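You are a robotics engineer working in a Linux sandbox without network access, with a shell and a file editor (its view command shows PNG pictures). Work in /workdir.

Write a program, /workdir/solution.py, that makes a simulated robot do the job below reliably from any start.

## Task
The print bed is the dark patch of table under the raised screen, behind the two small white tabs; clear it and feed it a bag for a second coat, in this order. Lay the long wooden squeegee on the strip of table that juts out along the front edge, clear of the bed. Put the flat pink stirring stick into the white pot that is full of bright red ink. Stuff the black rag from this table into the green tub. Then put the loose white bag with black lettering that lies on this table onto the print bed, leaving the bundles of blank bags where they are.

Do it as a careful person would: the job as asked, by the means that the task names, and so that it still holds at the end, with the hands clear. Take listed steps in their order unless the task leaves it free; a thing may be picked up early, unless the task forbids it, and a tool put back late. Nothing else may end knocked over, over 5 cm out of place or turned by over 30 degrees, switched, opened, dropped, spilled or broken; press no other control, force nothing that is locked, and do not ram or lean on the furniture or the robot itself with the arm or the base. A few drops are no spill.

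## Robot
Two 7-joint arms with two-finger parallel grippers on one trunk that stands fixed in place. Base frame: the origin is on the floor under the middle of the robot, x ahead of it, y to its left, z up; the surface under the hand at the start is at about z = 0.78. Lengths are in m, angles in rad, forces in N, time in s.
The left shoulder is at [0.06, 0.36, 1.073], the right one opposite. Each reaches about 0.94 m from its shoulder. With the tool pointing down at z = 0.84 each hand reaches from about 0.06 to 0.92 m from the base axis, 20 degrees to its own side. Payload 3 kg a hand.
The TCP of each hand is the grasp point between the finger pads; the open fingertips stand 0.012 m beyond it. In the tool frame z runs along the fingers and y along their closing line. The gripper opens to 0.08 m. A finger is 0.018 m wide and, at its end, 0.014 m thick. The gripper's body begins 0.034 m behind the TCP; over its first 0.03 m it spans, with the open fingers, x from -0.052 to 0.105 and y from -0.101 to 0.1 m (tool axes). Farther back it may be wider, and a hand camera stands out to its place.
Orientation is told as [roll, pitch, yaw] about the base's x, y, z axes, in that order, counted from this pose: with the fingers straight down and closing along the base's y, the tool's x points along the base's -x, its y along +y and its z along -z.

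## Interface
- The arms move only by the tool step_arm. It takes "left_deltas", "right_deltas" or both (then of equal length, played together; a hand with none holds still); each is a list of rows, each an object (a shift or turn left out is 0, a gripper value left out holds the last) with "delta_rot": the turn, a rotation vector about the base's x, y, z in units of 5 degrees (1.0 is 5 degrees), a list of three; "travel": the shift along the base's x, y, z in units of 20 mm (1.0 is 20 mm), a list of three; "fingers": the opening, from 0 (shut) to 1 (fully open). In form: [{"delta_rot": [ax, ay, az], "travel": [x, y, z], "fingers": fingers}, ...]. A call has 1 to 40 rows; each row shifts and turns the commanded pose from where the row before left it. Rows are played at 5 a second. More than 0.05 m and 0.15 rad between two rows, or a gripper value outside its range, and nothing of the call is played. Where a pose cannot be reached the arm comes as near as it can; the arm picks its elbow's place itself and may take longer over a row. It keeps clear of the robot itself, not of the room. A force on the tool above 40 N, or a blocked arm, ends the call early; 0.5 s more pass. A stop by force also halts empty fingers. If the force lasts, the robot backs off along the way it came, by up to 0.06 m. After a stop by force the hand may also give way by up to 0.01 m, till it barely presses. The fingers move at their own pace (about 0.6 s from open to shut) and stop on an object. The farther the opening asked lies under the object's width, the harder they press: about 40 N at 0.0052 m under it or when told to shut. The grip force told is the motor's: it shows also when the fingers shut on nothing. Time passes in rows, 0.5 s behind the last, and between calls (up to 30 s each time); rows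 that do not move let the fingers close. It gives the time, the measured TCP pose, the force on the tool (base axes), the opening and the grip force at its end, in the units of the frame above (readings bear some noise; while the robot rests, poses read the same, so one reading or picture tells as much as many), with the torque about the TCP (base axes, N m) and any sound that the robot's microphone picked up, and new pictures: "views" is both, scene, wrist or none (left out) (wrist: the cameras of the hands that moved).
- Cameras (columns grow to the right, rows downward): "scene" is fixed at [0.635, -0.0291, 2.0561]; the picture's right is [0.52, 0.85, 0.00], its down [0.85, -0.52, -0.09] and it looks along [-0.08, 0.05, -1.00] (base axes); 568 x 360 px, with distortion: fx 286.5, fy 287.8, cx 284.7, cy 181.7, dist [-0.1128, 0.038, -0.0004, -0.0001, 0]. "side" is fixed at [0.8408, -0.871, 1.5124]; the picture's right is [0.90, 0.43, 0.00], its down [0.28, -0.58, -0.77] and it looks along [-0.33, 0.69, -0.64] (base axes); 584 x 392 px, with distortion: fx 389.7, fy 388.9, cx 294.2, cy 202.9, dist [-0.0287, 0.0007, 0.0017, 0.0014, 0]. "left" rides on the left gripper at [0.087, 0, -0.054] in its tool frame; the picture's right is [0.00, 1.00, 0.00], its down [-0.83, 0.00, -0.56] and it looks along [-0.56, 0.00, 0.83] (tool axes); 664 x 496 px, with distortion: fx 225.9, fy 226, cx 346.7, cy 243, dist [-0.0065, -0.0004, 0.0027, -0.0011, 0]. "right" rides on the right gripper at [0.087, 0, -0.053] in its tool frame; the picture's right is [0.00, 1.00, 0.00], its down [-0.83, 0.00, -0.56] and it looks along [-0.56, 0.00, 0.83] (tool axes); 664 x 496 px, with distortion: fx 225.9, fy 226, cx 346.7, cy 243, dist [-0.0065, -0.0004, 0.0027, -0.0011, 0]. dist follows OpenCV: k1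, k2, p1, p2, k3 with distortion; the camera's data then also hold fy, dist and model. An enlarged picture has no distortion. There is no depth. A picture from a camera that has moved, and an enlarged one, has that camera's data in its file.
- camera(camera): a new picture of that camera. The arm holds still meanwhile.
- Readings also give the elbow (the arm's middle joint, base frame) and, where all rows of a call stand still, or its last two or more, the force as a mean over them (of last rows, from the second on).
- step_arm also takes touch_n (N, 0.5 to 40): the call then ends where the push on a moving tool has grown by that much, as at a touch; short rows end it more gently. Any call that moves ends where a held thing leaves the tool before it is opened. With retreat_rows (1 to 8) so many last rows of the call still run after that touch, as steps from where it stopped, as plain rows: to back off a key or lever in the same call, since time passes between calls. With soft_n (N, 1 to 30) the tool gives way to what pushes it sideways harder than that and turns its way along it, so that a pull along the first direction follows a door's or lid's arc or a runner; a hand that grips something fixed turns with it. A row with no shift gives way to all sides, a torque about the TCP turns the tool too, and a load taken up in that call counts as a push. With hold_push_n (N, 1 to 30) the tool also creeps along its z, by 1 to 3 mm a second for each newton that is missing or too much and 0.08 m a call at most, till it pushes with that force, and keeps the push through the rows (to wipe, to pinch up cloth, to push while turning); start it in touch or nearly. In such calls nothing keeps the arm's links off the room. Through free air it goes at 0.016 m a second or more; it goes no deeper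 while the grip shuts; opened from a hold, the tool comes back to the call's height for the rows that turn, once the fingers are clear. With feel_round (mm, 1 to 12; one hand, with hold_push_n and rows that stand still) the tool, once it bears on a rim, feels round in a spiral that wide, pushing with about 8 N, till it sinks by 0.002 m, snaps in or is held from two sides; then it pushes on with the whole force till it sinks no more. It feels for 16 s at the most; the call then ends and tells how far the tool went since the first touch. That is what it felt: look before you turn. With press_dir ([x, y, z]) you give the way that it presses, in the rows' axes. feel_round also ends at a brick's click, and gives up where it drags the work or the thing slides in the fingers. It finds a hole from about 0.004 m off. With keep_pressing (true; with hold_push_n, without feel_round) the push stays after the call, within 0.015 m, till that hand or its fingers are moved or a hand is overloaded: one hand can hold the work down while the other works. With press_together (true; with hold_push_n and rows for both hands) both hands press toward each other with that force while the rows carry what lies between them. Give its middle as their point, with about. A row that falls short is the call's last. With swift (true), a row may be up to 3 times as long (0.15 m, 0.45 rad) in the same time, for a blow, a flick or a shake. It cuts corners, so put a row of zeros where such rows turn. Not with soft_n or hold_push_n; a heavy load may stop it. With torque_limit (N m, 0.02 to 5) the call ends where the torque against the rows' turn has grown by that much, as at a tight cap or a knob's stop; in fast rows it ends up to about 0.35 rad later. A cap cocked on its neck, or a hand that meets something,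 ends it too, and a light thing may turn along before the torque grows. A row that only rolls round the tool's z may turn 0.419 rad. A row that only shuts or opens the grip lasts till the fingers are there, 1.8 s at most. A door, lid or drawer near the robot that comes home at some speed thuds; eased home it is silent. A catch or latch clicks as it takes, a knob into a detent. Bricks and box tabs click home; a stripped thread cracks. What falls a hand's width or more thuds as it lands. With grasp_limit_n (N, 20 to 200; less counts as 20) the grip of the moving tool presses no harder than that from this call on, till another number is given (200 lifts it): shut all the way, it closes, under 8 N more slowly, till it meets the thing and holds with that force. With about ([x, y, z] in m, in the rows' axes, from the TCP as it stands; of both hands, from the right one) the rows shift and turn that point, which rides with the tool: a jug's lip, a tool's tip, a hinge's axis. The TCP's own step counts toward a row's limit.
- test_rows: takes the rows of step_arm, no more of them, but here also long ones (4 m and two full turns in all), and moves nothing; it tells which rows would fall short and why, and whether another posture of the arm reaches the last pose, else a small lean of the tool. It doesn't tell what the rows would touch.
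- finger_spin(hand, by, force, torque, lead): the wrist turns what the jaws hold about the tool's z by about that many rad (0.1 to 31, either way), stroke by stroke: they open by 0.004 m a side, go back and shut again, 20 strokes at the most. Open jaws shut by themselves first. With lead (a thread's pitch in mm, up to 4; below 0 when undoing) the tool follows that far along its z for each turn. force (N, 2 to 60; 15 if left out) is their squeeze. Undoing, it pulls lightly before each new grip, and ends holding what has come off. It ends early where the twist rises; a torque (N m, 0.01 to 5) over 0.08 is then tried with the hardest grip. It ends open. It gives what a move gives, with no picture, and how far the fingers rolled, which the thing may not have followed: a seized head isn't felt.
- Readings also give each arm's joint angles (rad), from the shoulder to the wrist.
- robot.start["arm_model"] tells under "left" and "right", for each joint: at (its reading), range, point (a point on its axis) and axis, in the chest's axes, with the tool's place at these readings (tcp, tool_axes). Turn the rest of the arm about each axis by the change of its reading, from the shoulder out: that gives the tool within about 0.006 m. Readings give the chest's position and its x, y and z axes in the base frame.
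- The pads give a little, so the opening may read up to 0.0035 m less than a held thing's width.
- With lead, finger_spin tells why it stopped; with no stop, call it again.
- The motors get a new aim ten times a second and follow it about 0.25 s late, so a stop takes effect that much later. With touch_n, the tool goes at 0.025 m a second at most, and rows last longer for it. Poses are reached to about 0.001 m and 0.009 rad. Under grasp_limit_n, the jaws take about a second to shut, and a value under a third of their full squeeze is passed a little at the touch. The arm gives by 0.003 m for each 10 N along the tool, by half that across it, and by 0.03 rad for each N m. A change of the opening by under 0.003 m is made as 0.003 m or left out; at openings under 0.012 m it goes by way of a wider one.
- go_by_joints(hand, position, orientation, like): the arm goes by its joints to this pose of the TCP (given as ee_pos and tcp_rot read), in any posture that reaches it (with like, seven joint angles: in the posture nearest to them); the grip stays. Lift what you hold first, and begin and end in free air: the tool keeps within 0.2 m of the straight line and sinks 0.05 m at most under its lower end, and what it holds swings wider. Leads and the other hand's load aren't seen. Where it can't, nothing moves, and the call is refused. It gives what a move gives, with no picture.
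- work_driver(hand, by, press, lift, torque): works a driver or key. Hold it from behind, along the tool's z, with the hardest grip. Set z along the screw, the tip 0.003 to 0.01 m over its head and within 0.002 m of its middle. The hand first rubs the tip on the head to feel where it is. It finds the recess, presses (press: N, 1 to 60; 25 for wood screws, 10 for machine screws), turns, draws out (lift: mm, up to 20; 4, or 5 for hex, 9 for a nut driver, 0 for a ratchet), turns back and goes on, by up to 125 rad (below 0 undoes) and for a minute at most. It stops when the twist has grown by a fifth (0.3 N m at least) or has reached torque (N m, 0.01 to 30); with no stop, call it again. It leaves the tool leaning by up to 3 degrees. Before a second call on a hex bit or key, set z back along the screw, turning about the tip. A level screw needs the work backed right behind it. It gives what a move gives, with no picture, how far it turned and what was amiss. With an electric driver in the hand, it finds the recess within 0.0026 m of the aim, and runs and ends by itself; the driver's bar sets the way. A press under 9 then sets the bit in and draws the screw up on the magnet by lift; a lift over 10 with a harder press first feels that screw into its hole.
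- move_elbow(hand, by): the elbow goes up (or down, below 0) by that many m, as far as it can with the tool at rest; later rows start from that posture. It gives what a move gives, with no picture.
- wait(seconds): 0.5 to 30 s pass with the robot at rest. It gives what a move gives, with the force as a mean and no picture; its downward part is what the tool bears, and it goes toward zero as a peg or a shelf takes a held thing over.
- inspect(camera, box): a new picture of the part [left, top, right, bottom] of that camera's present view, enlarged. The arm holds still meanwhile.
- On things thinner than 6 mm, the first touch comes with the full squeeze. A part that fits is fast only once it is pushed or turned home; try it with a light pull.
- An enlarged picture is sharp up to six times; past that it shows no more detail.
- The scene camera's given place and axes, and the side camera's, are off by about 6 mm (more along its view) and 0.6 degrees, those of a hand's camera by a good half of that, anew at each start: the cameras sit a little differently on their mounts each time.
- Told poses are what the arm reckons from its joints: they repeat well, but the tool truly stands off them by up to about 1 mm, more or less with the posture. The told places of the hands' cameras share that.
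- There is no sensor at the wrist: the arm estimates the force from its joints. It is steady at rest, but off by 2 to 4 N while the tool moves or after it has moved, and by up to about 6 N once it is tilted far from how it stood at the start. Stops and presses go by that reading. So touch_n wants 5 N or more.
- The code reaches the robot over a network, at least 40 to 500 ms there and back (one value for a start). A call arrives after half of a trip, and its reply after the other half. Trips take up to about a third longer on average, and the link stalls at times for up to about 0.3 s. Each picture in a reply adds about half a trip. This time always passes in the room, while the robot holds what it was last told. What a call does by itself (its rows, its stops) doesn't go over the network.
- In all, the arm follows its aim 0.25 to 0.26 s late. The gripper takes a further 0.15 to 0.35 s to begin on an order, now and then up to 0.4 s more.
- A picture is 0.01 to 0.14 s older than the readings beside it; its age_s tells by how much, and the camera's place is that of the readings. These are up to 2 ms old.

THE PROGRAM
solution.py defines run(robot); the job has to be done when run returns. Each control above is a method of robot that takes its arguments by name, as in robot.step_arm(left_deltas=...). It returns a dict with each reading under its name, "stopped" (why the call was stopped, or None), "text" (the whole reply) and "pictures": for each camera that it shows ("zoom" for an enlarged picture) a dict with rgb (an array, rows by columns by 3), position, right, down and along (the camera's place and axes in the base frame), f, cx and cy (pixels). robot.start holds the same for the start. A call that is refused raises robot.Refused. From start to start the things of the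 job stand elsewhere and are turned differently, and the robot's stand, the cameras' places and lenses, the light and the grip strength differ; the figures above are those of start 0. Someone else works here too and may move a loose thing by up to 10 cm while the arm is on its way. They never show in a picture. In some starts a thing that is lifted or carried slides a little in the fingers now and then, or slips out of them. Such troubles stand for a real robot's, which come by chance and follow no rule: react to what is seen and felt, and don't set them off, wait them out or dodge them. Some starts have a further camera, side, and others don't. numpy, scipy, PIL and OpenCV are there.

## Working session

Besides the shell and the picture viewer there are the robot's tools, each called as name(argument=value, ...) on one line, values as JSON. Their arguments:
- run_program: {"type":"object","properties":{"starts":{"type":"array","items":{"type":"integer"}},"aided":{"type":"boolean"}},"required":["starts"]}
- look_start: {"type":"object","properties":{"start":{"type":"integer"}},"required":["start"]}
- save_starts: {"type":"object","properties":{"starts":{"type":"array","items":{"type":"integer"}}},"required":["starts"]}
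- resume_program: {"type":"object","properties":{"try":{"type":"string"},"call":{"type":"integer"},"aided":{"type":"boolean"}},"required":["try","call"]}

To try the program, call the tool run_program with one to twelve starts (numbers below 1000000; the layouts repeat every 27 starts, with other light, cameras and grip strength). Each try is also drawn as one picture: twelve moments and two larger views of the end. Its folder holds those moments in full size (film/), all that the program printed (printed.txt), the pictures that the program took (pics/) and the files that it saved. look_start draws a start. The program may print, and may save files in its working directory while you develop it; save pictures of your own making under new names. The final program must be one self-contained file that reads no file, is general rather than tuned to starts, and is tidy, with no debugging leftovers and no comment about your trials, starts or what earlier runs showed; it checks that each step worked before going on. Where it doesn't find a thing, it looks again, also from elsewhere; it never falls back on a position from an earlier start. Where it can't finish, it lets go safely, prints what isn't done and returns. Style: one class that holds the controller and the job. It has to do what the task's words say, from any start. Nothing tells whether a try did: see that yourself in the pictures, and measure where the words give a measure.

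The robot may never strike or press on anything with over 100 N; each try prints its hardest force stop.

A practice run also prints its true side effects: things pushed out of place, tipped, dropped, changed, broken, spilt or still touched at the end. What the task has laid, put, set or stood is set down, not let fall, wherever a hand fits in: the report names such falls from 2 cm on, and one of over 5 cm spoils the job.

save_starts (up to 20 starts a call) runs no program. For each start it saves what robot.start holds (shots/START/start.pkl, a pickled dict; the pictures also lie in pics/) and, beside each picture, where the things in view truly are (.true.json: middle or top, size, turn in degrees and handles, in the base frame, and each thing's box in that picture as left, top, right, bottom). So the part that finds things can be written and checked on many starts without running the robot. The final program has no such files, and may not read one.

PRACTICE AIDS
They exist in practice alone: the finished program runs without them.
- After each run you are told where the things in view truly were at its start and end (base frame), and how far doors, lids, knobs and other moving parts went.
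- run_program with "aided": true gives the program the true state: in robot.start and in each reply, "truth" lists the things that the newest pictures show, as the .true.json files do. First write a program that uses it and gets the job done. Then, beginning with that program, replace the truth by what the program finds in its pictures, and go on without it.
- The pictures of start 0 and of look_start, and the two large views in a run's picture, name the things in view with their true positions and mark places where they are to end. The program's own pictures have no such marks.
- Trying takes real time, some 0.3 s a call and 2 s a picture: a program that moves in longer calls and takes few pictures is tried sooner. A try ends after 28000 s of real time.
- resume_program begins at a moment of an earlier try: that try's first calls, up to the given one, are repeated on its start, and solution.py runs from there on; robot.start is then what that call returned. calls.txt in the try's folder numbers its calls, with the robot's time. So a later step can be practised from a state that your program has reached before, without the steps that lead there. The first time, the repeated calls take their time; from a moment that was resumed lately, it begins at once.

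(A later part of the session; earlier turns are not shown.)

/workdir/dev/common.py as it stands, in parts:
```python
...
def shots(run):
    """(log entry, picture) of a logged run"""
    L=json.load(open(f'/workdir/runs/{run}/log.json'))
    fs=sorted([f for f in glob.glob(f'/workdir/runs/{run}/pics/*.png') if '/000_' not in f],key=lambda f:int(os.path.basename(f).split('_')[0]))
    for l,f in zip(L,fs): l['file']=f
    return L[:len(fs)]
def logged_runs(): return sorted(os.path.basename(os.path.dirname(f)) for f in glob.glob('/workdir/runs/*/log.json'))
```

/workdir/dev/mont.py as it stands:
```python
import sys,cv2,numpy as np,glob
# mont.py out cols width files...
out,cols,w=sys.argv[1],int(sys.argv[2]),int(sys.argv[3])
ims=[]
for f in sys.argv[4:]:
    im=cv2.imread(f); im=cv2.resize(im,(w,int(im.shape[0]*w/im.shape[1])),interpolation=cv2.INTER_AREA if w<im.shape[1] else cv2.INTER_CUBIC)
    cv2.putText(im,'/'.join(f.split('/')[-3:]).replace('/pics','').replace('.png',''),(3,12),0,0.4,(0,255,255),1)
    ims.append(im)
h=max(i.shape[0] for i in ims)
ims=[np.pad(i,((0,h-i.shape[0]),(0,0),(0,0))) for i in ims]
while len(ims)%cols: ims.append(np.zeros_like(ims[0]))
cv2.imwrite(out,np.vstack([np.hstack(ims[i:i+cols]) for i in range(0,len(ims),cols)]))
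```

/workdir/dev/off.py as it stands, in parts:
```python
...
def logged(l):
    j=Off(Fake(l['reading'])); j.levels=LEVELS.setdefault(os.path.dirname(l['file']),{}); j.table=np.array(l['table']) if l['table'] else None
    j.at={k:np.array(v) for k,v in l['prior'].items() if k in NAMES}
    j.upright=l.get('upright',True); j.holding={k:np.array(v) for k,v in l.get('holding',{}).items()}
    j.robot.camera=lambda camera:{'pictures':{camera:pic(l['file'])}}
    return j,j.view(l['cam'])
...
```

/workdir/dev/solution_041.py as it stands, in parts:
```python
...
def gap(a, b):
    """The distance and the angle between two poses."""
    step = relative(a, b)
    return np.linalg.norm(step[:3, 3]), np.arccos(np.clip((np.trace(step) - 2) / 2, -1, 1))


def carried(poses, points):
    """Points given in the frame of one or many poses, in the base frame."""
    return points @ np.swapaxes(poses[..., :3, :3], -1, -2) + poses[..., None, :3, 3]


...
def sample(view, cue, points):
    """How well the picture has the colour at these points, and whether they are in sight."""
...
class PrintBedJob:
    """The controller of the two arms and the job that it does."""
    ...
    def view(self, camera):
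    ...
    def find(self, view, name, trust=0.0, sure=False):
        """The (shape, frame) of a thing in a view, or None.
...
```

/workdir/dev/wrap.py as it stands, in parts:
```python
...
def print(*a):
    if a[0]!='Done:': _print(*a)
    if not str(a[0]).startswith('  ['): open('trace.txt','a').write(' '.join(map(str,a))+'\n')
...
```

```bash
cd /workdir/dev && cat > l7.py <<'E'
# old vs new level on all logged pictures; where they differ, compare the fits
from off import *
import importlib.util
sp=importlib.util.spec_from_file_location('old','/workdir/dev/solution_041.py'); O=importlib.util.module_from_spec(sp); sp.loader.exec_module(O)
part=int(sys.argv[1]); n=0; diffs=[]
for k,run in enumerate([r for r in logged_runs() if r[:3] in ('026','028','031','033','035')]):
    if k%2!=part: continue
    lev={}
    for i,l in enumerate(shots(run)):
        j,v=logged(l)
        o=O.PrintBedJob(j.robot); o.levels=lev; o.table=j.table; o.at=dict(j.at); o.upright=j.upright; o.holding=j.holding
        w=o.view(l['cam']); n+=1; d=float(v['level']-w['level']); diffs.append(d)
        if abs(d)>.07 and l['table']:
            txt=[]
            for name in j.at:
                if name in ('pot','tub') and l['cam']=='scene' or l['cam']!='scene':
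                    pts=carried(j.at[name],np.zeros((1,3)))
                    if not sample(v,'light',pts)[1].all(): continue
                    a,b=o.find(w,name),j.find(v,name)
                    g=lambda f:None if f is None else round(gap(f[1],j.at[name])[0],3)
                    if (a is None)!=(b is None) or (a and gap(a[1],b[1])[0]>.006): txt.append((name,'old',g(a),'new',g(b)))
            print(run,i,l['cam'],l['what'][-40:],'%.2f'%d,txt)
print(n,np.percentile(diffs,(0,1,5,50,95,99,100)).round(3))
E
(python3 l7.py 0 > ../out/l7a.txt 2>&1 & python3 l7.py 1 > ../out/l7b.txt 2>&1; wait); wc -l ../out/l7?.txt; cat ../out/l7?.txt | grep -v '\[\]$' | cut -c1-230
```

```text
  20 ../out/l7a.txt
  11 ../out/l7b.txt
  31 total
655 [-0.392 -0.106 -0.027  0.     0.025  0.069  0.138]
035_start120 7 right lay_squeegee/look_over/glance/view -0.30 [('squeegee', 'old', None, 'new', np.float64(0.01))]
035_start120 16 right stuff_rag/over_tub/look_over/glance/view -0.91 [('pot', 'old', None, 'new', np.float64(0.003)), ('squeegee', 'old', None, 'new', np.float64(0.003))]
035_start120 17 right stuff_rag/over_tub/look_over/glance/view -0.96 [('pot', 'old', None, 'new', np.float64(0.001)), ('squeegee', 'old', None, 'new', np.float64(0.004))]
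594 [-0.962 -0.126 -0.017  0.     0.022  0.038  0.054]
```

```bash
cd /workdir/dev && cat > l8.py <<'E'
from off import *
tot=0
for run in logged_runs():
    if run[:3] not in ('021','022','026','028','031','033','035','036'): continue
    S=list(shots(run))
    for i,(a,b) in enumerate(zip(S,S[1:])):
        if 'squeegee' in a['prior'] and 'squeegee' in b['prior'] and 'lay_squeegee' in a['what'] and 'upright' in a:
            tot+=1
            if a['upright']!=b['upright']:
                t=[x for x in a['truth'] if x['name']=='long squeegee']
                print(run,i,a['what'][-45:],a['upright'],'->',b['upright'],'truth tilt',t[0].get('tilt') if t else '?')
print(tot)
E
python3 l8.py
```

```text
171
```

run_program(starts=[304], aided=true)

```text
start 304: the program ran to its end; ended at 355 s after 145 calls; force stops 0; side effects: none; picture: runs/042_start304/film.png
truly, at the start (base frame, m): long squeegee middle [0.846, 0.042, 0.821], turned -24.0 degrees; table front strip top [0.325, -0.545, 0.78], turned -90.0 degrees; pink ink stirrer middle [0.854, -0.097, 0.783], turned 172.0 degrees; red ink pot middle [0.243, -0.071, 0.828], turned -124.0 degrees; black rag middle [0.709, -0.282, 0.789], its own corners [[0.64, -0.334, 0.78], [0.773, -0.339, 0.78], [0.78, -0.218, 0.78], [0.628, -0.218, 0.784]], 72% lying open; green tub middle [0.314, -0.234, 0.835], turned 173.0 degrees; freshly printed carrier bag middle [0.713, 0.463, 0.812], its own corners [[0.742, 0.805, 0.819], [0.391, 0.38, 0.78], [0.681, 0.13, 0.78], [1.033, 0.545, 0.782]], 100% lying open; print bed top [0.742, -0.093, 0.78], turned -90.0 degrees; lid middle [0.727, -0.516, 1.008], turned 4.0 degrees; large thinner bottle middle [0.727, -0.516, 0.896], turned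 4.0 degrees; green ink pot middle [0.625, -0.55, 0.828], turned -50.0 degrees; red tool tin middle [0.85, -0.503, 0.865], turned -85.0 degrees
truly, at the end (base frame, m): long squeegee middle [0.341, -0.748, 0.79], turned -90.0 degrees; table front strip top [0.325, -0.545, 0.78], turned -90.0 degrees; pink ink stirrer middle [0.232, -0.084, 0.854], turned -136.0 degrees; red ink pot middle [0.243, -0.071, 0.828], turned -124.0 degrees; black rag middle [0.313, -0.248, 0.816], its own corners [[0.293, -0.286, 0.784], [0.32, -0.287, 0.785], [0.333, -0.23, 0.784], [0.335, -0.19, 0.788]], 21% lying open; green tub middle [0.314, -0.234, 0.835], turned 173.0 degrees; freshly printed carrier bag middle [0.768, -0.095, 0.78], its own corners [[0.578, 0.191, 0.78], [0.56, -0.369, 0.78], [0.959, -0.381, 0.78], [0.977, 0.178, 0.78]], 100% lying open; print bed top [0.742, -0.093, 0.78], turned -90.0 degrees
truly, parts that move: printing screen turns from 0 (shut) to 100 (open) degrees: 100 at the start, 100 to 100 on the way, 100 at the end
Done: finding the things
Done: laying the squeegee on the front strip
Done: putting the stick into the red ink
Done: stuffing the rag into the green tub
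Done: putting the bag onto the print bed
Done: checking that all has stayed in place
```

```bash
cd /workdir && md5sum solution.py
```

```text
fb9bc11d468a1466ead1b83a26bb0026  solution.py
```

```bash
cd /workdir && md5sum solution.py; cat dev/src/a_head.py dev/src/b_sight.py dev/src/c_motion.py dev/src/d_look.py dev/src/e_job.py | md5sum; grep -c "Misled\|Wrap\|truth" solution.py; awk 'length>100' solution.py; ls runs | tail -3
```

```text
fb9bc11d468a1466ead1b83a26bb0026  solution.py
fb9bc11d468a1466ead1b83a26bb0026  -
0
041_start323
041_start324
042_start304
```

run_program(starts=[403,404,405,406,408,412,415,416,419,422,426,427], aided=false)

```text
start 403: the program ran to its end; ended at 283 s after 117 calls; force stops 0; side effects: none; picture: runs/043_start403/film.png
truly, at the start (base frame, m): long squeegee middle [0.581, 0.129, 0.821], turned -23.0 degrees; table front strip top [0.325, -0.345, 0.78], turned -90.0 degrees; pink ink stirrer middle [0.916, 0.244, 0.783], turned 12.0 degrees; red ink pot middle [0.285, 0.146, 0.828], turned 7.0 degrees; black rag middle [0.709, -0.082, 0.789], its own corners [[0.641, -0.134, 0.78], [0.773, -0.139, 0.78], [0.78, -0.018, 0.78], [0.628, -0.018, 0.784]], 72% lying open; green tub middle [0.394, -0.098, 0.835], turned -88.0 degrees; freshly printed carrier bag middle [0.713, 0.663, 0.812], its own corners [[0.742, 1.005, 0.819], [0.391, 0.58, 0.78], [0.681, 0.33, 0.78], [1.033, 0.745, 0.782]], 100% lying open; print bed top [0.742, 0.107, 0.78], turned -90.0 degrees; lid middle [0.727, -0.316, 1.008], turned 4.0 degrees; large thinner bottle middle [0.727, -0.316, 0.896], turned 4.0 degrees
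truly, at the end (base frame, m): long squeegee middle [0.277, -0.459, 0.79], turned -91.0 degrees; table front strip top [0.325, -0.345, 0.78], turned -90.0 degrees; pink ink stirrer middle [0.269, 0.155, 0.854], turned -30.0 degrees; red ink pot middle [0.285, 0.146, 0.828], turned 7.0 degrees; black rag middle [0.395, -0.1, 0.81], its own corners [[0.372, -0.148, 0.8], [0.409, -0.147, 0.784], [0.395, -0.079, 0.784], [0.373, -0.08, 0.785]], 29% lying open; green tub middle [0.394, -0.098, 0.835], turned -88.0 degrees; freshly printed carrier bag middle [0.739, 0.109, 0.78], its own corners [[0.531, 0.383, 0.78], [0.547, -0.177, 0.78], [0.947, -0.165, 0.78], [0.931, 0.395, 0.78]], 100% lying open; print bed top [0.742, 0.107, 0.78], turned -90.0 degrees
truly, parts that move: printing screen turns from 0 (shut) to 100 (open) degrees: 100 at the start, 100 to 100 on the way, 100 at the end; right wing screw turns from 0 (shut) to 180 (open) degrees: -0 at the start, -0 to -0 on the way, -0 at the end
Done: finding the things
Done: laying the squeegee on the front strip
Done: putting the stick into the red ink
Done: stuffing the rag into the green tub
Done: putting the bag onto the print bed
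Done: checking that all has stayed in place

start 404: the program ran to its end; ended at 299 s after 130 calls; force stops 0; side effects: none; picture: runs/043_start404/film.png
truly, at the start (base frame, m): long squeegee middle [0.637, -0.094, 0.822], turned -88.0 degrees; table front strip top [0.425, -0.595, 0.78], turned -90.0 degrees; pink ink stirrer middle [0.887, -0.157, 0.783], turned -36.0 degrees; red ink pot middle [0.518, -0.069, 0.828], turned 32.0 degrees; black rag middle [0.809, -0.332, 0.789], its own corners [[0.741, -0.384, 0.78], [0.873, -0.389, 0.78], [0.88, -0.267, 0.78], [0.728, -0.268, 0.784]], 72% lying open; green tub middle [0.479, -0.533, 0.835], turned -45.0 degrees; freshly printed carrier bag middle [0.813, 0.413, 0.812], its own corners [[0.842, 0.755, 0.819], [0.491, 0.33, 0.78], [0.781, 0.08, 0.78], [1.133, 0.495, 0.782]], 100% lying open; print bed top [0.842, -0.143, 0.78], turned -90.0 degrees; lid middle [0.827, -0.566, 1.008], turned 4.0 degrees
truly, at the end (base frame, m): long squeegee middle [0.422, -0.276, 0.79], turned -90.0 degrees; table front strip top [0.425, -0.595, 0.78], turned -90.0 degrees; pink ink stirrer middle [0.5, -0.076, 0.854], turned 20.0 degrees; red ink pot middle [0.517, -0.07, 0.828], turned 32.0 degrees; black rag middle [0.476, -0.534, 0.813], its own corners [[0.424, -0.517, 0.796], [0.45, -0.565, 0.784], [0.536, -0.531, 0.79], [0.505, -0.505, 0.784]], 28% lying open; green tub middle [0.479, -0.533, 0.835], turned -45.0 degrees; freshly printed carrier bag middle [0.848, -0.145, 0.78], its own corners [[0.648, 0.135, 0.78], [0.649, -0.425, 0.78], [1.049, -0.425, 0.78], [1.048, 0.135, 0.78]], 100% lying open; print bed top [0.842, -0.143, 0.78], turned -90.0 degrees
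truly, parts that move: printing screen turns from 0 (shut) to 100 (open) degrees: 100 at the start, 100 to 100 on the way, 100 at the end; left wing screw turns from 0 (shut) to 180 (open) degrees: -0 at the start, -0 to -0 on the way, -0 at the end; middle wing screw turns from 0 (shut) to 180 (open) degrees: -0 at the start, -0 to -0 on the way, -0 at the end; right wing screw turns from 0 (shut) to 180 (open) degrees: -0 at the start, -0 to -0 on the way, -0 at the end
Done: finding the things
Done: laying the squeegee on the front strip
Done: putting the stick into the red ink
Done: stuffing the rag into the green tub
Done: putting the bag onto the print bed
Done: checking that all has stayed in place

start 405: the program ran to its end; ended at 243 s after 116 calls; force stops 0; side effects: none; picture: runs/043_start405/film.png
truly, at the start (base frame, m): long squeegee middle [0.552, -0.03, 0.822], turned -64.0 degrees; table front strip top [0.325, -0.545, 0.78], turned -90.0 degrees; pink ink stirrer middle [0.858, -0.181, 0.783], turned 2.0 degrees; red ink pot middle [0.319, -0.066, 0.828], turned -12.0 degrees; black rag middle [0.709, -0.282, 0.789], its own corners [[0.64, -0.334, 0.78], [0.773, -0.339, 0.78], [0.78, -0.218, 0.78], [0.628, -0.218, 0.784]], 72% lying open; green tub middle [0.449, -0.369, 0.835], turned -146.0 degrees; freshly printed carrier bag middle [0.713, 0.463, 0.812], its own corners [[0.742, 0.805, 0.819], [0.391, 0.38, 0.78], [0.681, 0.13, 0.78], [1.033, 0.545, 0.782]], 100% lying open; print bed top [0.742, -0.093, 0.78], turned -90.0 degrees; lid middle [0.727, -0.516, 1.008], turned 4.0 degrees; large thinner bottle middle [0.727, -0.516, 0.896], turned 4.0 degrees; green ink pot middle [0.625, -0.55, 0.828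], turned -50.0 degrees
truly, at the end (base frame, m): long squeegee middle [0.282, -0.577, 0.79], turned -90.0 degrees; table front strip top [0.325, -0.545, 0.78], turned -90.0 degrees; pink ink stirrer middle [0.304, -0.076, 0.854], turned 32.0 degrees; red ink pot middle [0.319, -0.066, 0.828], turned -12.0 degrees; black rag middle [0.449, -0.372, 0.817], its own corners [[0.406, -0.394, 0.784], [0.428, -0.395, 0.79], [0.502, -0.355, 0.784], [0.481, -0.354, 0.785]], 22% lying open; green tub middle [0.449, -0.369, 0.835], turned -146.0 degrees; freshly printed carrier bag middle [0.742, -0.096, 0.781], its own corners [[0.539, 0.181, 0.78], [0.546, -0.369, 0.792], [0.945, -0.374, 0.78], [0.939, 0.186, 0.78]], 100% lying open; print bed top [0.742, -0.093, 0.78], turned -90.0 degrees
truly, parts that move: printing screen turns from 0 (shut) to 100 (open) degrees: 100 at the start, 100 to 100 on the way, 100 at the end
Done: finding the things
Done: laying the squeegee on the front strip
Done: putting the stick into the red ink
Done: stuffing the rag into the green tub
Done: putting the bag onto the print bed
Done: checking that all has stayed in place

start 406: the program ran to its end; ended at 318 s after 151 calls; force stops 0; side effects: none; picture: runs/043_start406/film.png
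truly, at the start (base frame, m): long squeegee middle [0.561, -0.09, 0.822], turned -62.0 degrees; table front strip top [0.325, -0.595, 0.78], turned -90.0 degrees; pink ink stirrer middle [0.862, 0.014, 0.783], turned 150.0 degrees; red ink pot middle [0.299, -0.168, 0.828], turned 76.0 degrees; black rag middle [0.709, -0.332, 0.789], its own corners [[0.641, -0.384, 0.78], [0.773, -0.389, 0.78], [0.78, -0.267, 0.78], [0.628, -0.268, 0.784]], 72% lying open; green tub middle [0.447, -0.47, 0.835], turned 173.0 degrees; freshly printed carrier bag middle [0.713, 0.413, 0.812], its own corners [[0.742, 0.755, 0.819], [0.391, 0.33, 0.78], [0.681, 0.08, 0.78], [1.033, 0.495, 0.782]], 100% lying open; print bed top [0.742, -0.143, 0.78], turned -90.0 degrees; lid middle [0.727, -0.566, 1.008], turned 4.0 degrees; large thinner bottle middle [0.727, -0.566, 0.896], turned 4.0 degrees; green ink pot middle [0.625, -0.6, 0.828], turned -50.0 degrees
truly, at the end (base frame, m): long squeegee middle [0.286, -0.686, 0.79], turned -91.0 degrees; table front strip top [0.325, -0.595, 0.78], turned -90.0 degrees; pink ink stirrer middle [0.286, -0.181, 0.855], turned -149.0 degrees; red ink pot middle [0.299, -0.168, 0.828], turned 76.0 degrees; black rag middle [0.454, -0.473, 0.81], its own corners [[0.4, -0.459, 0.796], [0.43, -0.507, 0.791], [0.49, -0.478, 0.785], [0.495, -0.465, 0.784]], 26% lying open; green tub middle [0.447, -0.47, 0.835], turned 173.0 degrees; freshly printed carrier bag middle [0.748, -0.158, 0.78], its own corners [[0.538, 0.114, 0.78], [0.561, -0.445, 0.78], [0.959, -0.43, 0.78], [0.937, 0.13, 0.78]], 100% lying open; print bed top [0.742, -0.143, 0.78], turned -90.0 degrees
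truly, parts that move: printing screen turns from 0 (shut) to 100 (open) degrees: 100 at the start, 100 to 100 on the way, 100 at the end
Done: finding the things
Done: laying the squeegee on the front strip
putting the stick into the red ink: what the left hand held has slipped out of it
putting the stick into the red ink: what the right hand held has slipped out of it
Done: putting the stick into the red ink
Done: stuffing the rag into the green tub
Done: putting the bag onto the print bed
Done: checking that all has stayed in place

start 408: the program ran to its end; ended at 289 s after 121 calls; force stops 0; side effects: none; picture: runs/043_start408/film.png
truly, at the start (base frame, m): long squeegee middle [0.548, -0.029, 0.821], turned 92.0 degrees; table front strip top [0.325, -0.545, 0.78], turned -90.0 degrees; pink ink stirrer middle [0.789, -0.145, 0.783], turned 32.0 degrees; red ink pot middle [0.311, -0.124, 0.828], turned -179.0 degrees; black rag middle [0.709, -0.282, 0.789], its own corners [[0.641, -0.334, 0.78], [0.773, -0.339, 0.78], [0.78, -0.217, 0.78], [0.628, -0.218, 0.784]], 72% lying open; green tub middle [0.386, -0.498, 0.835], turned -36.0 degrees; freshly printed carrier bag middle [0.713, 0.463, 0.812], its own corners [[0.742, 0.805, 0.819], [0.391, 0.38, 0.78], [0.681, 0.13, 0.78], [1.033, 0.545, 0.782]], 100% lying open; print bed top [0.742, -0.093, 0.78], turned -90.0 degrees; lid middle [0.727, -0.516, 1.008], turned 4.0 degrees
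truly, at the end (base frame, m): long squeegee middle [0.334, -0.783, 0.79], turned 90.0 degrees; table front strip top [0.325, -0.545, 0.78], turned -90.0 degrees; pink ink stirrer middle [0.296, -0.134, 0.854], turned 35.0 degrees; red ink pot middle [0.311, -0.124, 0.828], turned -179.0 degrees; black rag middle [0.381, -0.498, 0.811], its own corners [[0.326, -0.481, 0.857], [0.338, -0.508, 0.784], [0.421, -0.491, 0.784], [0.393, -0.487, 0.793]], 27% lying open; green tub middle [0.386, -0.498, 0.835], turned -36.0 degrees; freshly printed carrier bag middle [0.748, -0.087, 0.78], its own corners [[0.549, 0.194, 0.78], [0.546, -0.366, 0.78], [0.946, -0.368, 0.78], [0.949, 0.192, 0.78]], 100% lying open; print bed top [0.742, -0.093, 0.78], turned -90.0 degrees
truly, parts that move: printing screen turns from 0 (shut) to 100 (open) degrees: 100 at the start, 100 to 100 on the way, 100 at the end; right wing screw turns from 0 (shut) to 180 (open) degrees: -0 at the start, -0 to -0 on the way, -0 at the end
Done: finding the things
Done: laying the squeegee on the front strip
Done: putting the stick into the red ink
Done: stuffing the rag into the green tub
Done: putting the bag onto the print bed
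Done: checking that all has stayed in place

start 412: the program ran to its end; ended at 377 s after 159 calls; force stops 0; side effects: none; picture: runs/043_start412/film.png
truly, at the start (base frame, m): long squeegee middle [0.846, 0.042, 0.821], turned -24.0 degrees; table front strip top [0.325, -0.545, 0.78], turned -90.0 degrees; pink ink stirrer middle [0.854, -0.097, 0.783], turned 172.0 degrees; red ink pot middle [0.243, -0.071, 0.828], turned -124.0 degrees; black rag middle [0.709, -0.282, 0.789], its own corners [[0.641, -0.334, 0.78], [0.773, -0.339, 0.78], [0.78, -0.217, 0.78], [0.628, -0.218, 0.784]], 72% lying open; green tub middle [0.314, -0.234, 0.835], turned 173.0 degrees; freshly printed carrier bag middle [0.713, 0.463, 0.812], its own corners [[0.742, 0.805, 0.819], [0.391, 0.38, 0.78], [0.681, 0.13, 0.78], [1.033, 0.545, 0.782]], 100% lying open; print bed top [0.742, -0.093, 0.78], turned -90.0 degrees; lid middle [0.727, -0.516, 1.008], turned 4.0 degrees; large thinner bottle middle [0.727, -0.516, 0.896], turned 4.0 degrees; green ink pot middle [0.625, -0.55, 0.828], turned -50.0 degrees
truly, at the end (base frame, m): long squeegee middle [0.342, -0.738, 0.79], turned -90.0 degrees; table front strip top [0.325, -0.545, 0.78], turned -90.0 degrees; pink ink stirrer middle [0.232, -0.085, 0.854], turned -135.0 degrees; red ink pot middle [0.243, -0.071, 0.828], turned -124.0 degrees; black rag middle [0.309, -0.219, 0.811], its own corners [[0.276, -0.194, 0.784], [0.282, -0.214, 0.784], [0.344, -0.245, 0.784], [0.311, -0.209, 0.784]], 24% lying open; green tub middle [0.314, -0.234, 0.835], turned 173.0 degrees; freshly printed carrier bag middle [0.751, -0.086, 0.78], its own corners [[0.552, 0.195, 0.78], [0.551, -0.365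, 0.78], [0.951, -0.366, 0.78], [0.952, 0.194, 0.78]], 100% lying open; print bed top [0.742, -0.093, 0.78], turned -90.0 degrees
truly, parts that move: printing screen turns from 0 (shut) to 100 (open) degrees: 100 at the start, 100 to 100 on the way, 100 at the end
Done: finding the things
laying the squeegee on the front strip: what the right hand held has slipped out of it
Done: laying the squeegee on the front strip
Done: putting the stick into the red ink
Done: stuffing the rag into the green tub
Done: putting the bag onto the print bed
Done: checking that all has stayed in place

start 415: the program ran to its end; ended at 259 s after 111 calls; force stops 0; side effects: none; picture: runs/043_start415/film.png
truly, at the start (base frame, m): long squeegee middle [0.681, 0.305, 0.821], turned 54.0 degrees; table front strip top [0.757, -0.156, 0.78], turned -45.0 degrees; pink ink stirrer middle [0.829, 0.626, 0.783], turned -155.0 degrees; red ink pot middle [0.322, 0.343, 0.828], turned -158.0 degrees; black rag middle [0.843, 0.302, 0.789], its own corners [[0.83, 0.217, 0.78], [0.928, 0.307, 0.78], [0.847, 0.398, 0.78], [0.74, 0.29, 0.784]], 72% lying open; green tub middle [0.463, 0.117, 0.835], turned 81.0 degrees; freshly printed carrier bag middle [0.318, 0.832, 0.812], its own corners [[0.096, 1.094, 0.819], [0.15, 0.545, 0.78], [0.531, 0.574, 0.78], [0.486, 1.116, 0.782]], 100% lying open; print bed top [0.732, 0.459, 0.78], turned -45.0 degrees
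truly, at the end (base frame, m): long squeegee middle [0.684, -0.07, 0.79], turned 135.0 degrees; table front strip top [0.757, -0.156, 0.78], turned -45.0 degrees; pink ink stirrer middle [0.306, 0.343, 0.854], turned 179.0 degrees; red ink pot middle [0.323, 0.343, 0.828], turned -157.0 degrees; black rag middle [0.464, 0.115, 0.805], its own corners [[0.52, 0.12, 0.784], [0.421, 0.157, 0.803], [0.405, 0.112, 0.799], [0.507, 0.082, 0.784]], 33% lying open; green tub middle [0.463, 0.117, 0.835], turned 81.0 degrees; freshly printed carrier bag middle [0.748, 0.457, 0.781], its own corners [[0.409, 0.52, 0.78], [0.799, 0.118, 0.78], [1.084, 0.394, 0.78], [0.697, 0.797, 0.78]], 100% lying open; print bed top [0.732, 0.459, 0.78], turned -45.0 degrees
truly, parts that move: printing screen turns from 0 (shut) to 100 (open) degrees: 100 at the start, 100 to 100 on the way, 100 at the end
Done: finding the things
Done: laying the squeegee on the front strip
Done: putting the stick into the red ink
Done: stuffing the rag into the green tub
Done: putting the bag onto the print bed
Done: checking that all has stayed in place

start 416: the program ran to its end; ended at 257 s after 117 calls; force stops 0; side effects: none; picture: runs/043_start416/film.png
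truly, at the start (base frame, m): long squeegee middle [0.614, -0.038, 0.79], turned -59.0 degrees; table front strip top [0.325, -0.545, 0.78], turned -90.0 degrees; pink ink stirrer middle [0.886, 0.039, 0.783], turned 138.0 degrees; red ink pot middle [0.432, -0.029, 0.828], turned 90.0 degrees; black rag middle [0.709, -0.282, 0.789], its own corners [[0.641, -0.334, 0.78], [0.773, -0.339, 0.78], [0.78, -0.217, 0.78], [0.628, -0.218, 0.784]], 72% lying open; green tub middle [0.423, -0.492, 0.835], turned 15.0 degrees; freshly printed carrier bag middle [0.713, 0.463, 0.812], its own corners [[0.742, 0.805, 0.819], [0.391, 0.38, 0.78], [0.681, 0.13, 0.78], [1.033, 0.545, 0.782]], 100% lying open; print bed top [0.742, -0.093, 0.78], turned -90.0 degrees; lid middle [0.727, -0.516, 1.008], turned 4.0 degrees; large thinner bottle middle [0.727, -0.516, 0.896], turned 4.0 degrees; green ink pot middle [0.625, -0.55, 0.828], turned -50.0 degrees
truly, at the end (base frame, m): long squeegee middle [0.291, -0.228, 0.79], turned -90.0 degrees; table front strip top [0.325, -0.545, 0.78], turned -90.0 degrees; pink ink stirrer middle [0.417, -0.02, 0.854], turned 150.0 degrees; red ink pot middle [0.432, -0.029, 0.828], turned 90.0 degrees; black rag middle [0.413, -0.483, 0.809], its own corners [[0.39, -0.511, 0.791], [0.394, -0.535, 0.784], [0.475, -0.468, 0.797], [0.467, -0.461, 0.793]], 27% lying open; green tub middle [0.423, -0.492, 0.835], turned 15.0 degrees; freshly printed carrier bag middle [0.752, -0.092, 0.78], its own corners [[0.549, 0.186, 0.78], [0.555, -0.374, 0.78], [0.955, -0.37, 0.78], [0.949, 0.19, 0.78]], 100% lying open; print bed top [0.742, -0.093, 0.78], turned -90.0 degrees
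truly, parts that move: printing screen turns from 0 (shut) to 100 (open) degrees: 100 at the start, 100 to 100 on the way, 100 at the end
Done: finding the things
Done: laying the squeegee on the front strip
Done: putting the stick into the red ink
Done: stuffing the rag into the green tub
Done: putting the bag onto the print bed
Done: checking that all has stayed in place

start 419: the program ran to its end; ended at 265 s after 114 calls; force stops 0; side effects: none; picture: runs/043_start419/film.png
truly, at the start (base frame, m): long squeegee middle [0.746, -0.128, 0.821], turned 6.0 degrees; table front strip top [0.375, -0.545, 0.78], turned -90.0 degrees; pink ink stirrer middle [0.861, 0.074, 0.783], turned 30.0 degrees; red ink pot middle [0.361, -0.007, 0.828], turned 11.0 degrees; black rag middle [0.759, -0.282, 0.789], its own corners [[0.691, -0.334, 0.78], [0.823, -0.339, 0.78], [0.83, -0.217, 0.78], [0.678, -0.218, 0.784]], 72% lying open; green tub middle [0.364, -0.316, 0.835], turned 64.0 degrees; freshly printed carrier bag middle [0.763, 0.463, 0.812], its own corners [[0.792, 0.805, 0.819], [0.441, 0.38, 0.78], [0.731, 0.13, 0.78], [1.083, 0.545, 0.782]], 100% lying open; print bed top [0.792, -0.093, 0.78], turned -90.0 degrees; lid middle [0.777, -0.516, 1.008], turned 4.0 degrees
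truly, at the end (base frame, m): long squeegee middle [0.369, -0.709, 0.79], turned 90.0 degrees; table front strip top [0.375, -0.545, 0.78], turned -90.0 degrees; pink ink stirrer middle [0.345, -0.015, 0.854], turned 27.0 degrees; red ink pot middle [0.361, -0.007, 0.828], turned 12.0 degrees; black rag middle [0.365, -0.321, 0.807], its own corners [[0.355, -0.377, 0.849], [0.406, -0.297, 0.784], [0.368, -0.259, 0.795], [0.307, -0.315, 0.802]], 26% lying open; green tub middle [0.364, -0.316, 0.835], turned 64.0 degrees; freshly printed carrier bag middle [0.8, -0.091, 0.78], its own corners [[0.602, 0.191, 0.78], [0.599, -0.369, 0.78], [0.998, -0.372, 0.78], [1.002, 0.188, 0.78]], 100% lying open; print bed top [0.792, -0.093, 0.78], turned -90.0 degrees
truly, parts that move: printing screen turns from 0 (shut) to 100 (open) degrees: 100 at the start, 100 to 100 on the way, 100 at the end
Done: finding the things
Done: laying the squeegee on the front strip
Done: putting the stick into the red ink
Done: stuffing the rag into the green tub
Done: putting the bag onto the print bed
Done: checking that all has stayed in place

start 422: the program ran to its end; ended at 248 s after 115 calls; force stops 0; side effects: none; picture: runs/043_start422/film.png
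truly, at the start (base frame, m): long squeegee middle [0.566, -0.09, 0.821], turned -146.0 degrees; table front strip top [0.325, -0.645, 0.78], turned -90.0 degrees; pink ink stirrer middle [0.937, -0.115, 0.783], turned -157.0 degrees; red ink pot middle [0.334, 0.011, 0.828], turned -147.0 degrees; black rag middle [0.709, -0.382, 0.789], its own corners [[0.641, -0.434, 0.78], [0.773, -0.439, 0.78], [0.78, -0.317, 0.78], [0.628, -0.318, 0.784]], 72% lying open; green tub middle [0.453, -0.406, 0.835], turned -98.0 degrees; freshly printed carrier bag middle [0.713, 0.363, 0.812], its own corners [[0.742, 0.705, 0.819], [0.391, 0.28, 0.78], [0.681, 0.03, 0.78], [1.033, 0.445, 0.782]], 100% lying open; print bed top [0.742, -0.193, 0.78], turned -90.0 degrees; lid middle [0.727, -0.616, 1.008], turned 4.0 degrees; large thinner bottle middle [0.727, -0.616, 0.896], turned 4.0 degrees; green ink pot middle [0.625, -0.65, 0.828], turned -50.0 degrees; banded bag bundle middle [0.764, 0.445, 0.804], turned -88.0 degrees; banded bag bundle middle [0.761, 0.456, 0.813], turned -89.0 degrees; banded bag bundle middle [0.766, 0.448, 0.795], turned -90.0 degrees; banded bag bundle middle [0.762, 0.455, 0.786], turned -88.0 degrees; red tool tin middle [0.85, -0.603, 0.865], turned -85.0 degrees
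truly, at the end (base frame, m): long squeegee middle [0.283, -0.247, 0.79], turned -89.0 degrees; table front strip top [0.325, -0.645, 0.78], turned -90.0 degrees; pink ink stirrer middle [0.319, 0.004, 0.854], turned -150.0 degrees; red ink pot middle [0.335, 0.011, 0.828], turned -147.0 degrees; black rag middle [0.448, -0.405, 0.823], its own corners [[0.395, -0.418, 0.857], [0.478, -0.439, 0.784], [0.487, -0.411, 0.784], [0.461, -0.36, 0.786]], 26% lying open; green tub middle [0.453, -0.406, 0.835], turned -98.0 degrees; freshly printed carrier bag middle [0.744, -0.2, 0.78], its own corners [[0.544, 0.081, 0.78], [0.544, -0.479, 0.78], [0.943, -0.48, 0.78], [0.944, 0.08, 0.78]], 100% lying open; print bed top [0.742, -0.193, 0.78], turned -90.0 degrees
truly, parts that move: printing screen turns from 0 (shut) to 100 (open) degrees: 100 at the start, 100 to 100 on the way, 100 at the end
Done: finding the things
Done: laying the squeegee on the front strip
Done: putting the stick into the red ink
Done: stuffing the rag into the green tub
Done: putting the bag onto the print bed
Done: checking that all has stayed in place

start 426: the program ran to its end; ended at 258 s after 117 calls; force stops 0; side effects: none; picture: runs/043_start426/film.png
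truly, at the start (base frame, m): long squeegee middle [0.551, 0.032, 0.822], turned -29.0 degrees; table front strip top [0.325, -0.545, 0.78], turned -90.0 degrees; pink ink stirrer middle [0.844, -0.008, 0.783], turned 15.0 degrees; red ink pot middle [0.316, -0.081, 0.828], turned -96.0 degrees; black rag middle [0.709, -0.282, 0.789], its own corners [[0.641, -0.334, 0.78], [0.773, -0.339, 0.78], [0.78, -0.217, 0.78], [0.628, -0.218, 0.784]], 72% lying open; green tub middle [0.276, -0.449, 0.835], turned -86.0 degrees; freshly printed carrier bag middle [0.713, 0.463, 0.812], its own corners [[0.742, 0.805, 0.819], [0.391, 0.38, 0.78], [0.681, 0.13, 0.78], [1.033, 0.545, 0.782]], 100% lying open; print bed top [0.742, -0.093, 0.78], turned -90.0 degrees; lid middle [0.727, -0.516, 1.008], turned 4.0 degrees; large thinner bottle middle [0.727, -0.516, 0.896], turned 4.0 degrees; green ink pot middle [0.625, -0.55, 0.828], turned -50.0 degrees
truly, at the end (base frame, m): long squeegee middle [0.337, -0.741, 0.79], turned -90.0 degrees; table front strip top [0.325, -0.545, 0.78], turned -90.0 degrees; pink ink stirrer middle [0.301, -0.094, 0.854], turned 40.0 degrees; red ink pot middle [0.314, -0.082, 0.828], turned -96.0 degrees; black rag middle [0.273, -0.429, 0.811], its own corners [[0.312, -0.491, 0.784], [0.244, -0.412, 0.784], [0.287, -0.395, 0.784], [0.252, -0.398, 0.799]], 22% lying open; green tub middle [0.276, -0.449, 0.835], turned -86.0 degrees; freshly printed carrier bag middle [0.743, -0.094, 0.78], its own corners [[0.538, 0.182, 0.78], [0.547, -0.377, 0.78], [0.947, -0.371, 0.78], [0.938, 0.189, 0.78]], 100% lying open; print bed top [0.742, -0.093, 0.78], turned -90.0 degrees
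truly, parts that move: printing screen turns from 0 (shut) to 100 (open) degrees: 100 at the start, 100 to 100 on the way, 100 at the end
Done: finding the things
Done: laying the squeegee on the front strip
Done: putting the stick into the red ink
Done: stuffing the rag into the green tub
Done: putting the bag onto the print bed
Done: checking that all has stayed in place

start 427: the program ran to its end; ended at 335 s after 129 calls; force stops 0; side effects: none; picture: runs/043_start427/film.png
truly, at the start (base frame, m): long squeegee middle [0.732, -0.029, 0.821], turned -154.0 degrees; table front strip top [0.325, -0.445, 0.78], turned -90.0 degrees; pink ink stirrer middle [0.896, 0.144, 0.783], turned 126.0 degrees; red ink pot middle [0.31, 0.207, 0.828], turned -122.0 degrees; black rag middle [0.709, -0.182, 0.789], its own corners [[0.64, -0.234, 0.78], [0.773, -0.239, 0.78], [0.78, -0.118, 0.78], [0.628, -0.118, 0.784]], 72% lying open; green tub middle [0.426, -0.089, 0.835], turned -110.0 degrees; freshly printed carrier bag middle [0.713, 0.563, 0.812], its own corners [[0.742, 0.905, 0.819], [0.391, 0.48, 0.78], [0.681, 0.23, 0.78], [1.033, 0.645, 0.782]], 100% lying open; print bed top [0.742, 0.007, 0.78], turned -90.0 degrees; lid middle [0.727, -0.416, 1.008], turned 4.0 degrees; large thinner bottle middle [0.727, -0.416, 0.896], turned 4.0 degrees; green ink pot middle [0.625, -0.45, 0.828], turned -50.0 degrees; red tool tin middle [0.85, -0.403, 0.865], turned -85.0 degrees
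truly, at the end (base frame, m): long squeegee middle [0.326, -0.372, 0.79], turned -89.0 degrees; table front strip top [0.325, -0.445, 0.78], turned -90.0 degrees; pink ink stirrer middle [0.292, 0.21, 0.854], turned 163.0 degrees; red ink pot middle [0.31, 0.207, 0.828], turned -122.0 degrees; black rag middle [0.433, -0.099, 0.814], its own corners [[0.423, -0.144, 0.784], [0.442, -0.139, 0.788], [0.475, -0.063, 0.784], [0.438, -0.035, 0.784]], 25% lying open; green tub middle [0.426, -0.089, 0.835], turned -110.0 degrees; freshly printed carrier bag middle [0.762, -0.003, 0.78], its own corners [[0.566, 0.28, 0.78], [0.558, -0.28, 0.78], [0.958, -0.286, 0.78], [0.966, 0.274, 0.78]], 100% lying open; print bed top [0.742, 0.007, 0.78], turned -90.0 degrees
truly, parts that move: printing screen turns from 0 (shut) to 100 (open) degrees: 100 at the start, 100 to 100 on the way, 100 at the end; middle wing screw turns from 0 (shut) to 180 (open) degrees: -0 at the start, -0 to -0 on the way, -0 at the end
Done: finding the things
Done: laying the squeegee on the front strip
Done: putting the stick into the red ink
Done: stuffing the rag into the green tub
Done: putting the bag onto the print bed
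Done: checking that all has stayed in place
```

```bash
cd /workdir; python3 - <<'E'
import numpy as np
# squeegee, strip, stick, pot, rag, tub, bag, bed
D={403:((.277,-.459,-91),(.325,-.345,-90),(.269,.155),(.285,.146),(.395,-.1),(.394,-.098),(.739,.109),(.742,.107)),
404:((.422,-.276,-90),(.425,-.595,-90),(.5,-.076),(.517,-.07),(.476,-.534),(.479,-.533),(.848,-.145),(.842,-.143)),
405:((.282,-.577,-90),(.325,-.545,-90),(.304,-.076),(.319,-.066),(.449,-.372),(.449,-.369),(.742,-.096),(.742,-.093)),
406:((.286,-.686,-91),(.325,-.595,-90),(.286,-.181),(.299,-.168),(.454,-.473),(.447,-.47),(.748,-.158),(.742,-.143)),
408:((.334,-.783,90),(.325,-.545,-90),(.296,-.134),(.311,-.124),(.381,-.498),(.386,-.498),(.748,-.087),(.742,-.093)),
412:((.342,-.738,-90),(.325,-.545,-90),(.232,-.085),(.243,-.071),(.309,-.219),(.314,-.234),(.751,-.086),(.742,-.093)),
415:((.684,-.07,135),(.757,-.156,-45),(.306,.343),(.323,.343),(.464,.115),(.463,.117),(.748,.457),(.732,.459)),
416:((.291,-.228,-90),(.325,-.545,-90),(.417,-.02),(.432,-.029),(.413,-.483),(.423,-.492),(.752,-.092),(.742,-.093)),
419:((.369,-.709,90),(.375,-.545,-90),(.345,-.015),(.361,-.007),(.365,-.321),(.364,-.316),(.8,-.091),(.792,-.093)),
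422:((.283,-.247,-89),(.325,-.645,-90),(.319,.004),(.335,.011),(.448,-.405),(.453,-.406),(.744,-.2),(.742,-.193)),
426:((.337,-.741,-90),(.325,-.545,-90),(.301,-.094),(.314,-.082),(.273,-.429),(.276,-.449),(.743,-.094),(.742,-.093)),
427:((.326,-.372,-89),(.325,-.445,-90),(.292,.21),(.31,.207),(.433,-.099),(.426,-.089),(.762,-.003),(.742,.007))}
d=lambda a,b: np.hypot(a[0]-b[0],a[1]-b[1])
R=lambda deg:(lambda a:np.array([[np.cos(a),np.sin(a)],[-np.sin(a),np.cos(a)]]))(np.radians(deg))
for s,(q,st,k,p,r,t,b,bed) in D.items():
    c=(np.array([(i*.1475,j*.041) for i in(-1,1) for j in(-1,1)])@R(q[2])+q[:2]-np.array(st[:2]))@R(-st[2])
    print(s,'squeegee margin %.3f | stick-pot %.3f | rag-tub %.3f | bag-bed %.3f'%(min((.12-abs(c[:,1])).min(),(.695-abs(c[:,0])).min()),d(k,p),d(r,t),d(b,bed)))
E
python3 dev/mont.py out/m.png 4 420 $(for d in runs/043_start*; do ls $d/film/11_*.png; done); md5sum solution.py runs/043_start427/solution.py
```

```text
403 squeegee margin 0.028 | stick-pot 0.018 | rag-tub 0.002 | bag-bed 0.004
404 squeegee margin 0.076 | stick-pot 0.018 | rag-tub 0.003 | bag-bed 0.006
405 squeegee margin 0.036 | stick-pot 0.018 | rag-tub 0.003 | bag-bed 0.003
406 squeegee margin 0.037 | stick-pot 0.018 | rag-tub 0.008 | bag-bed 0.016
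408 squeegee margin 0.070 | stick-pot 0.018 | rag-tub 0.005 | bag-bed 0.008
412 squeegee margin 0.062 | stick-pot 0.018 | rag-tub 0.016 | bag-bed 0.011
415 squeegee margin 0.070 | stick-pot 0.017 | rag-tub 0.002 | bag-bed 0.016
416 squeegee margin 0.045 | stick-pot 0.017 | rag-tub 0.013 | bag-bed 0.010
419 squeegee margin 0.073 | stick-pot 0.018 | rag-tub 0.005 | bag-bed 0.008
422 squeegee margin 0.034 | stick-pot 0.017 | rag-tub 0.005 | bag-bed 0.007
426 squeegee margin 0.067 | stick-pot 0.018 | rag-tub 0.020 | bag-bed 0.001
427 squeegee margin 0.075 | stick-pot 0.018 | rag-tub 0.012 | bag-bed 0.022
fb9bc11d468a1466ead1b83a26bb0026  solution.py
fb9bc11d468a1466ead1b83a26bb0026  runs/043_start427/solution.py
```

View /workdir/out/m.png

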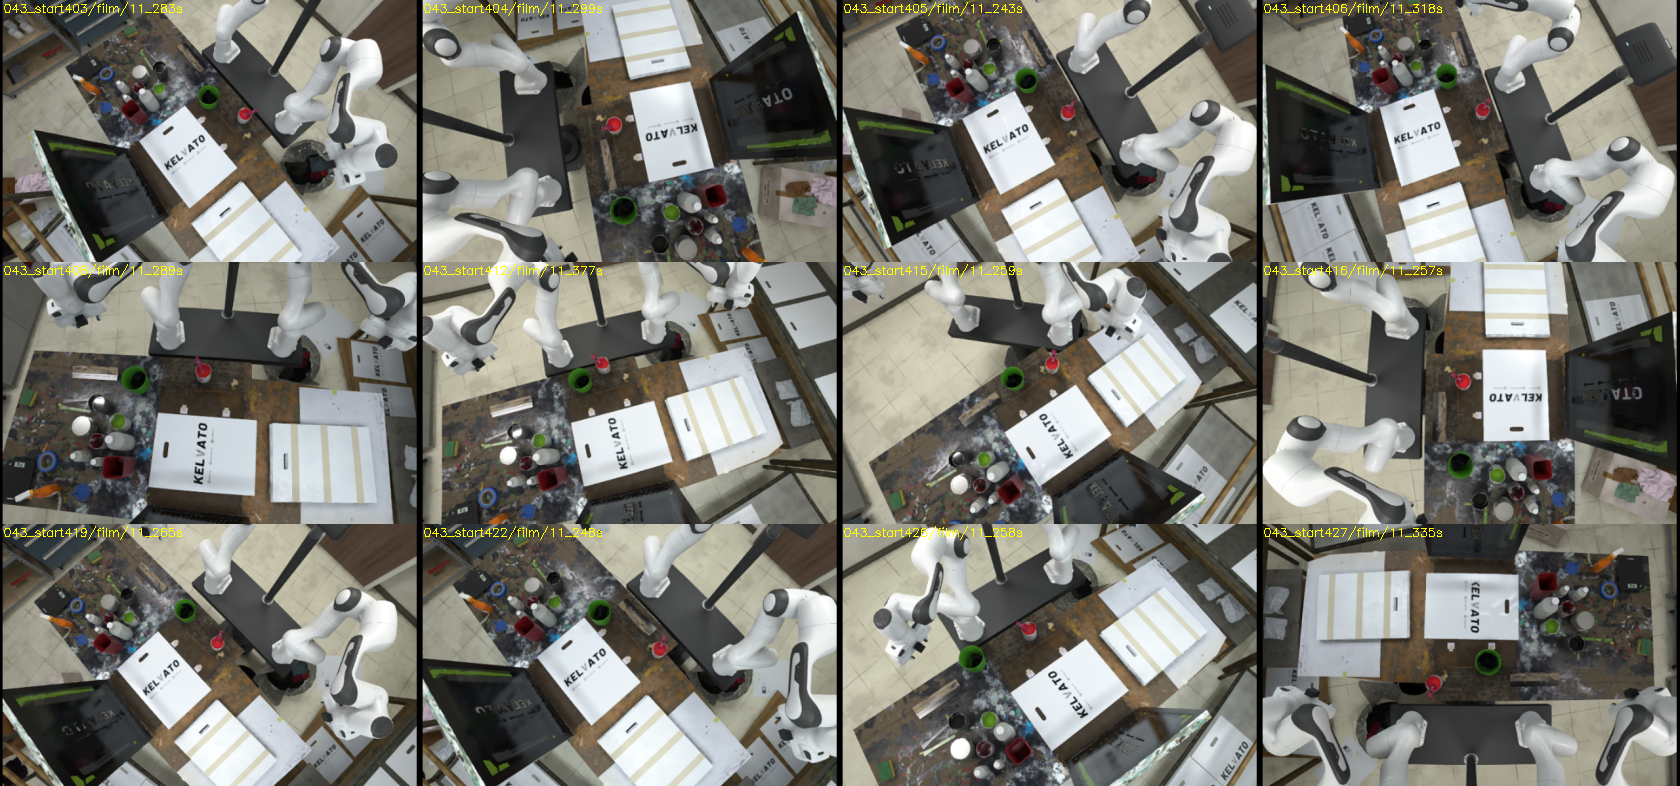

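```bash
cd /workdir && md5sum solution.py && python3 -m py_compile solution.py && echo compiles && wc -l solution.py && grep -nE "open\(|pickle|\.json|truth|imwrite|imread|\.save\(|np\.load" solution.py | head; grep -nE "^class |^def run" solution.py
```

```text
fb9bc11d468a1466ead1b83a26bb0026  solution.py
compiles
1607 solution.py
59:class Setback(Exception):
571:class PrintBedJob:
1606:def run(robot):
```

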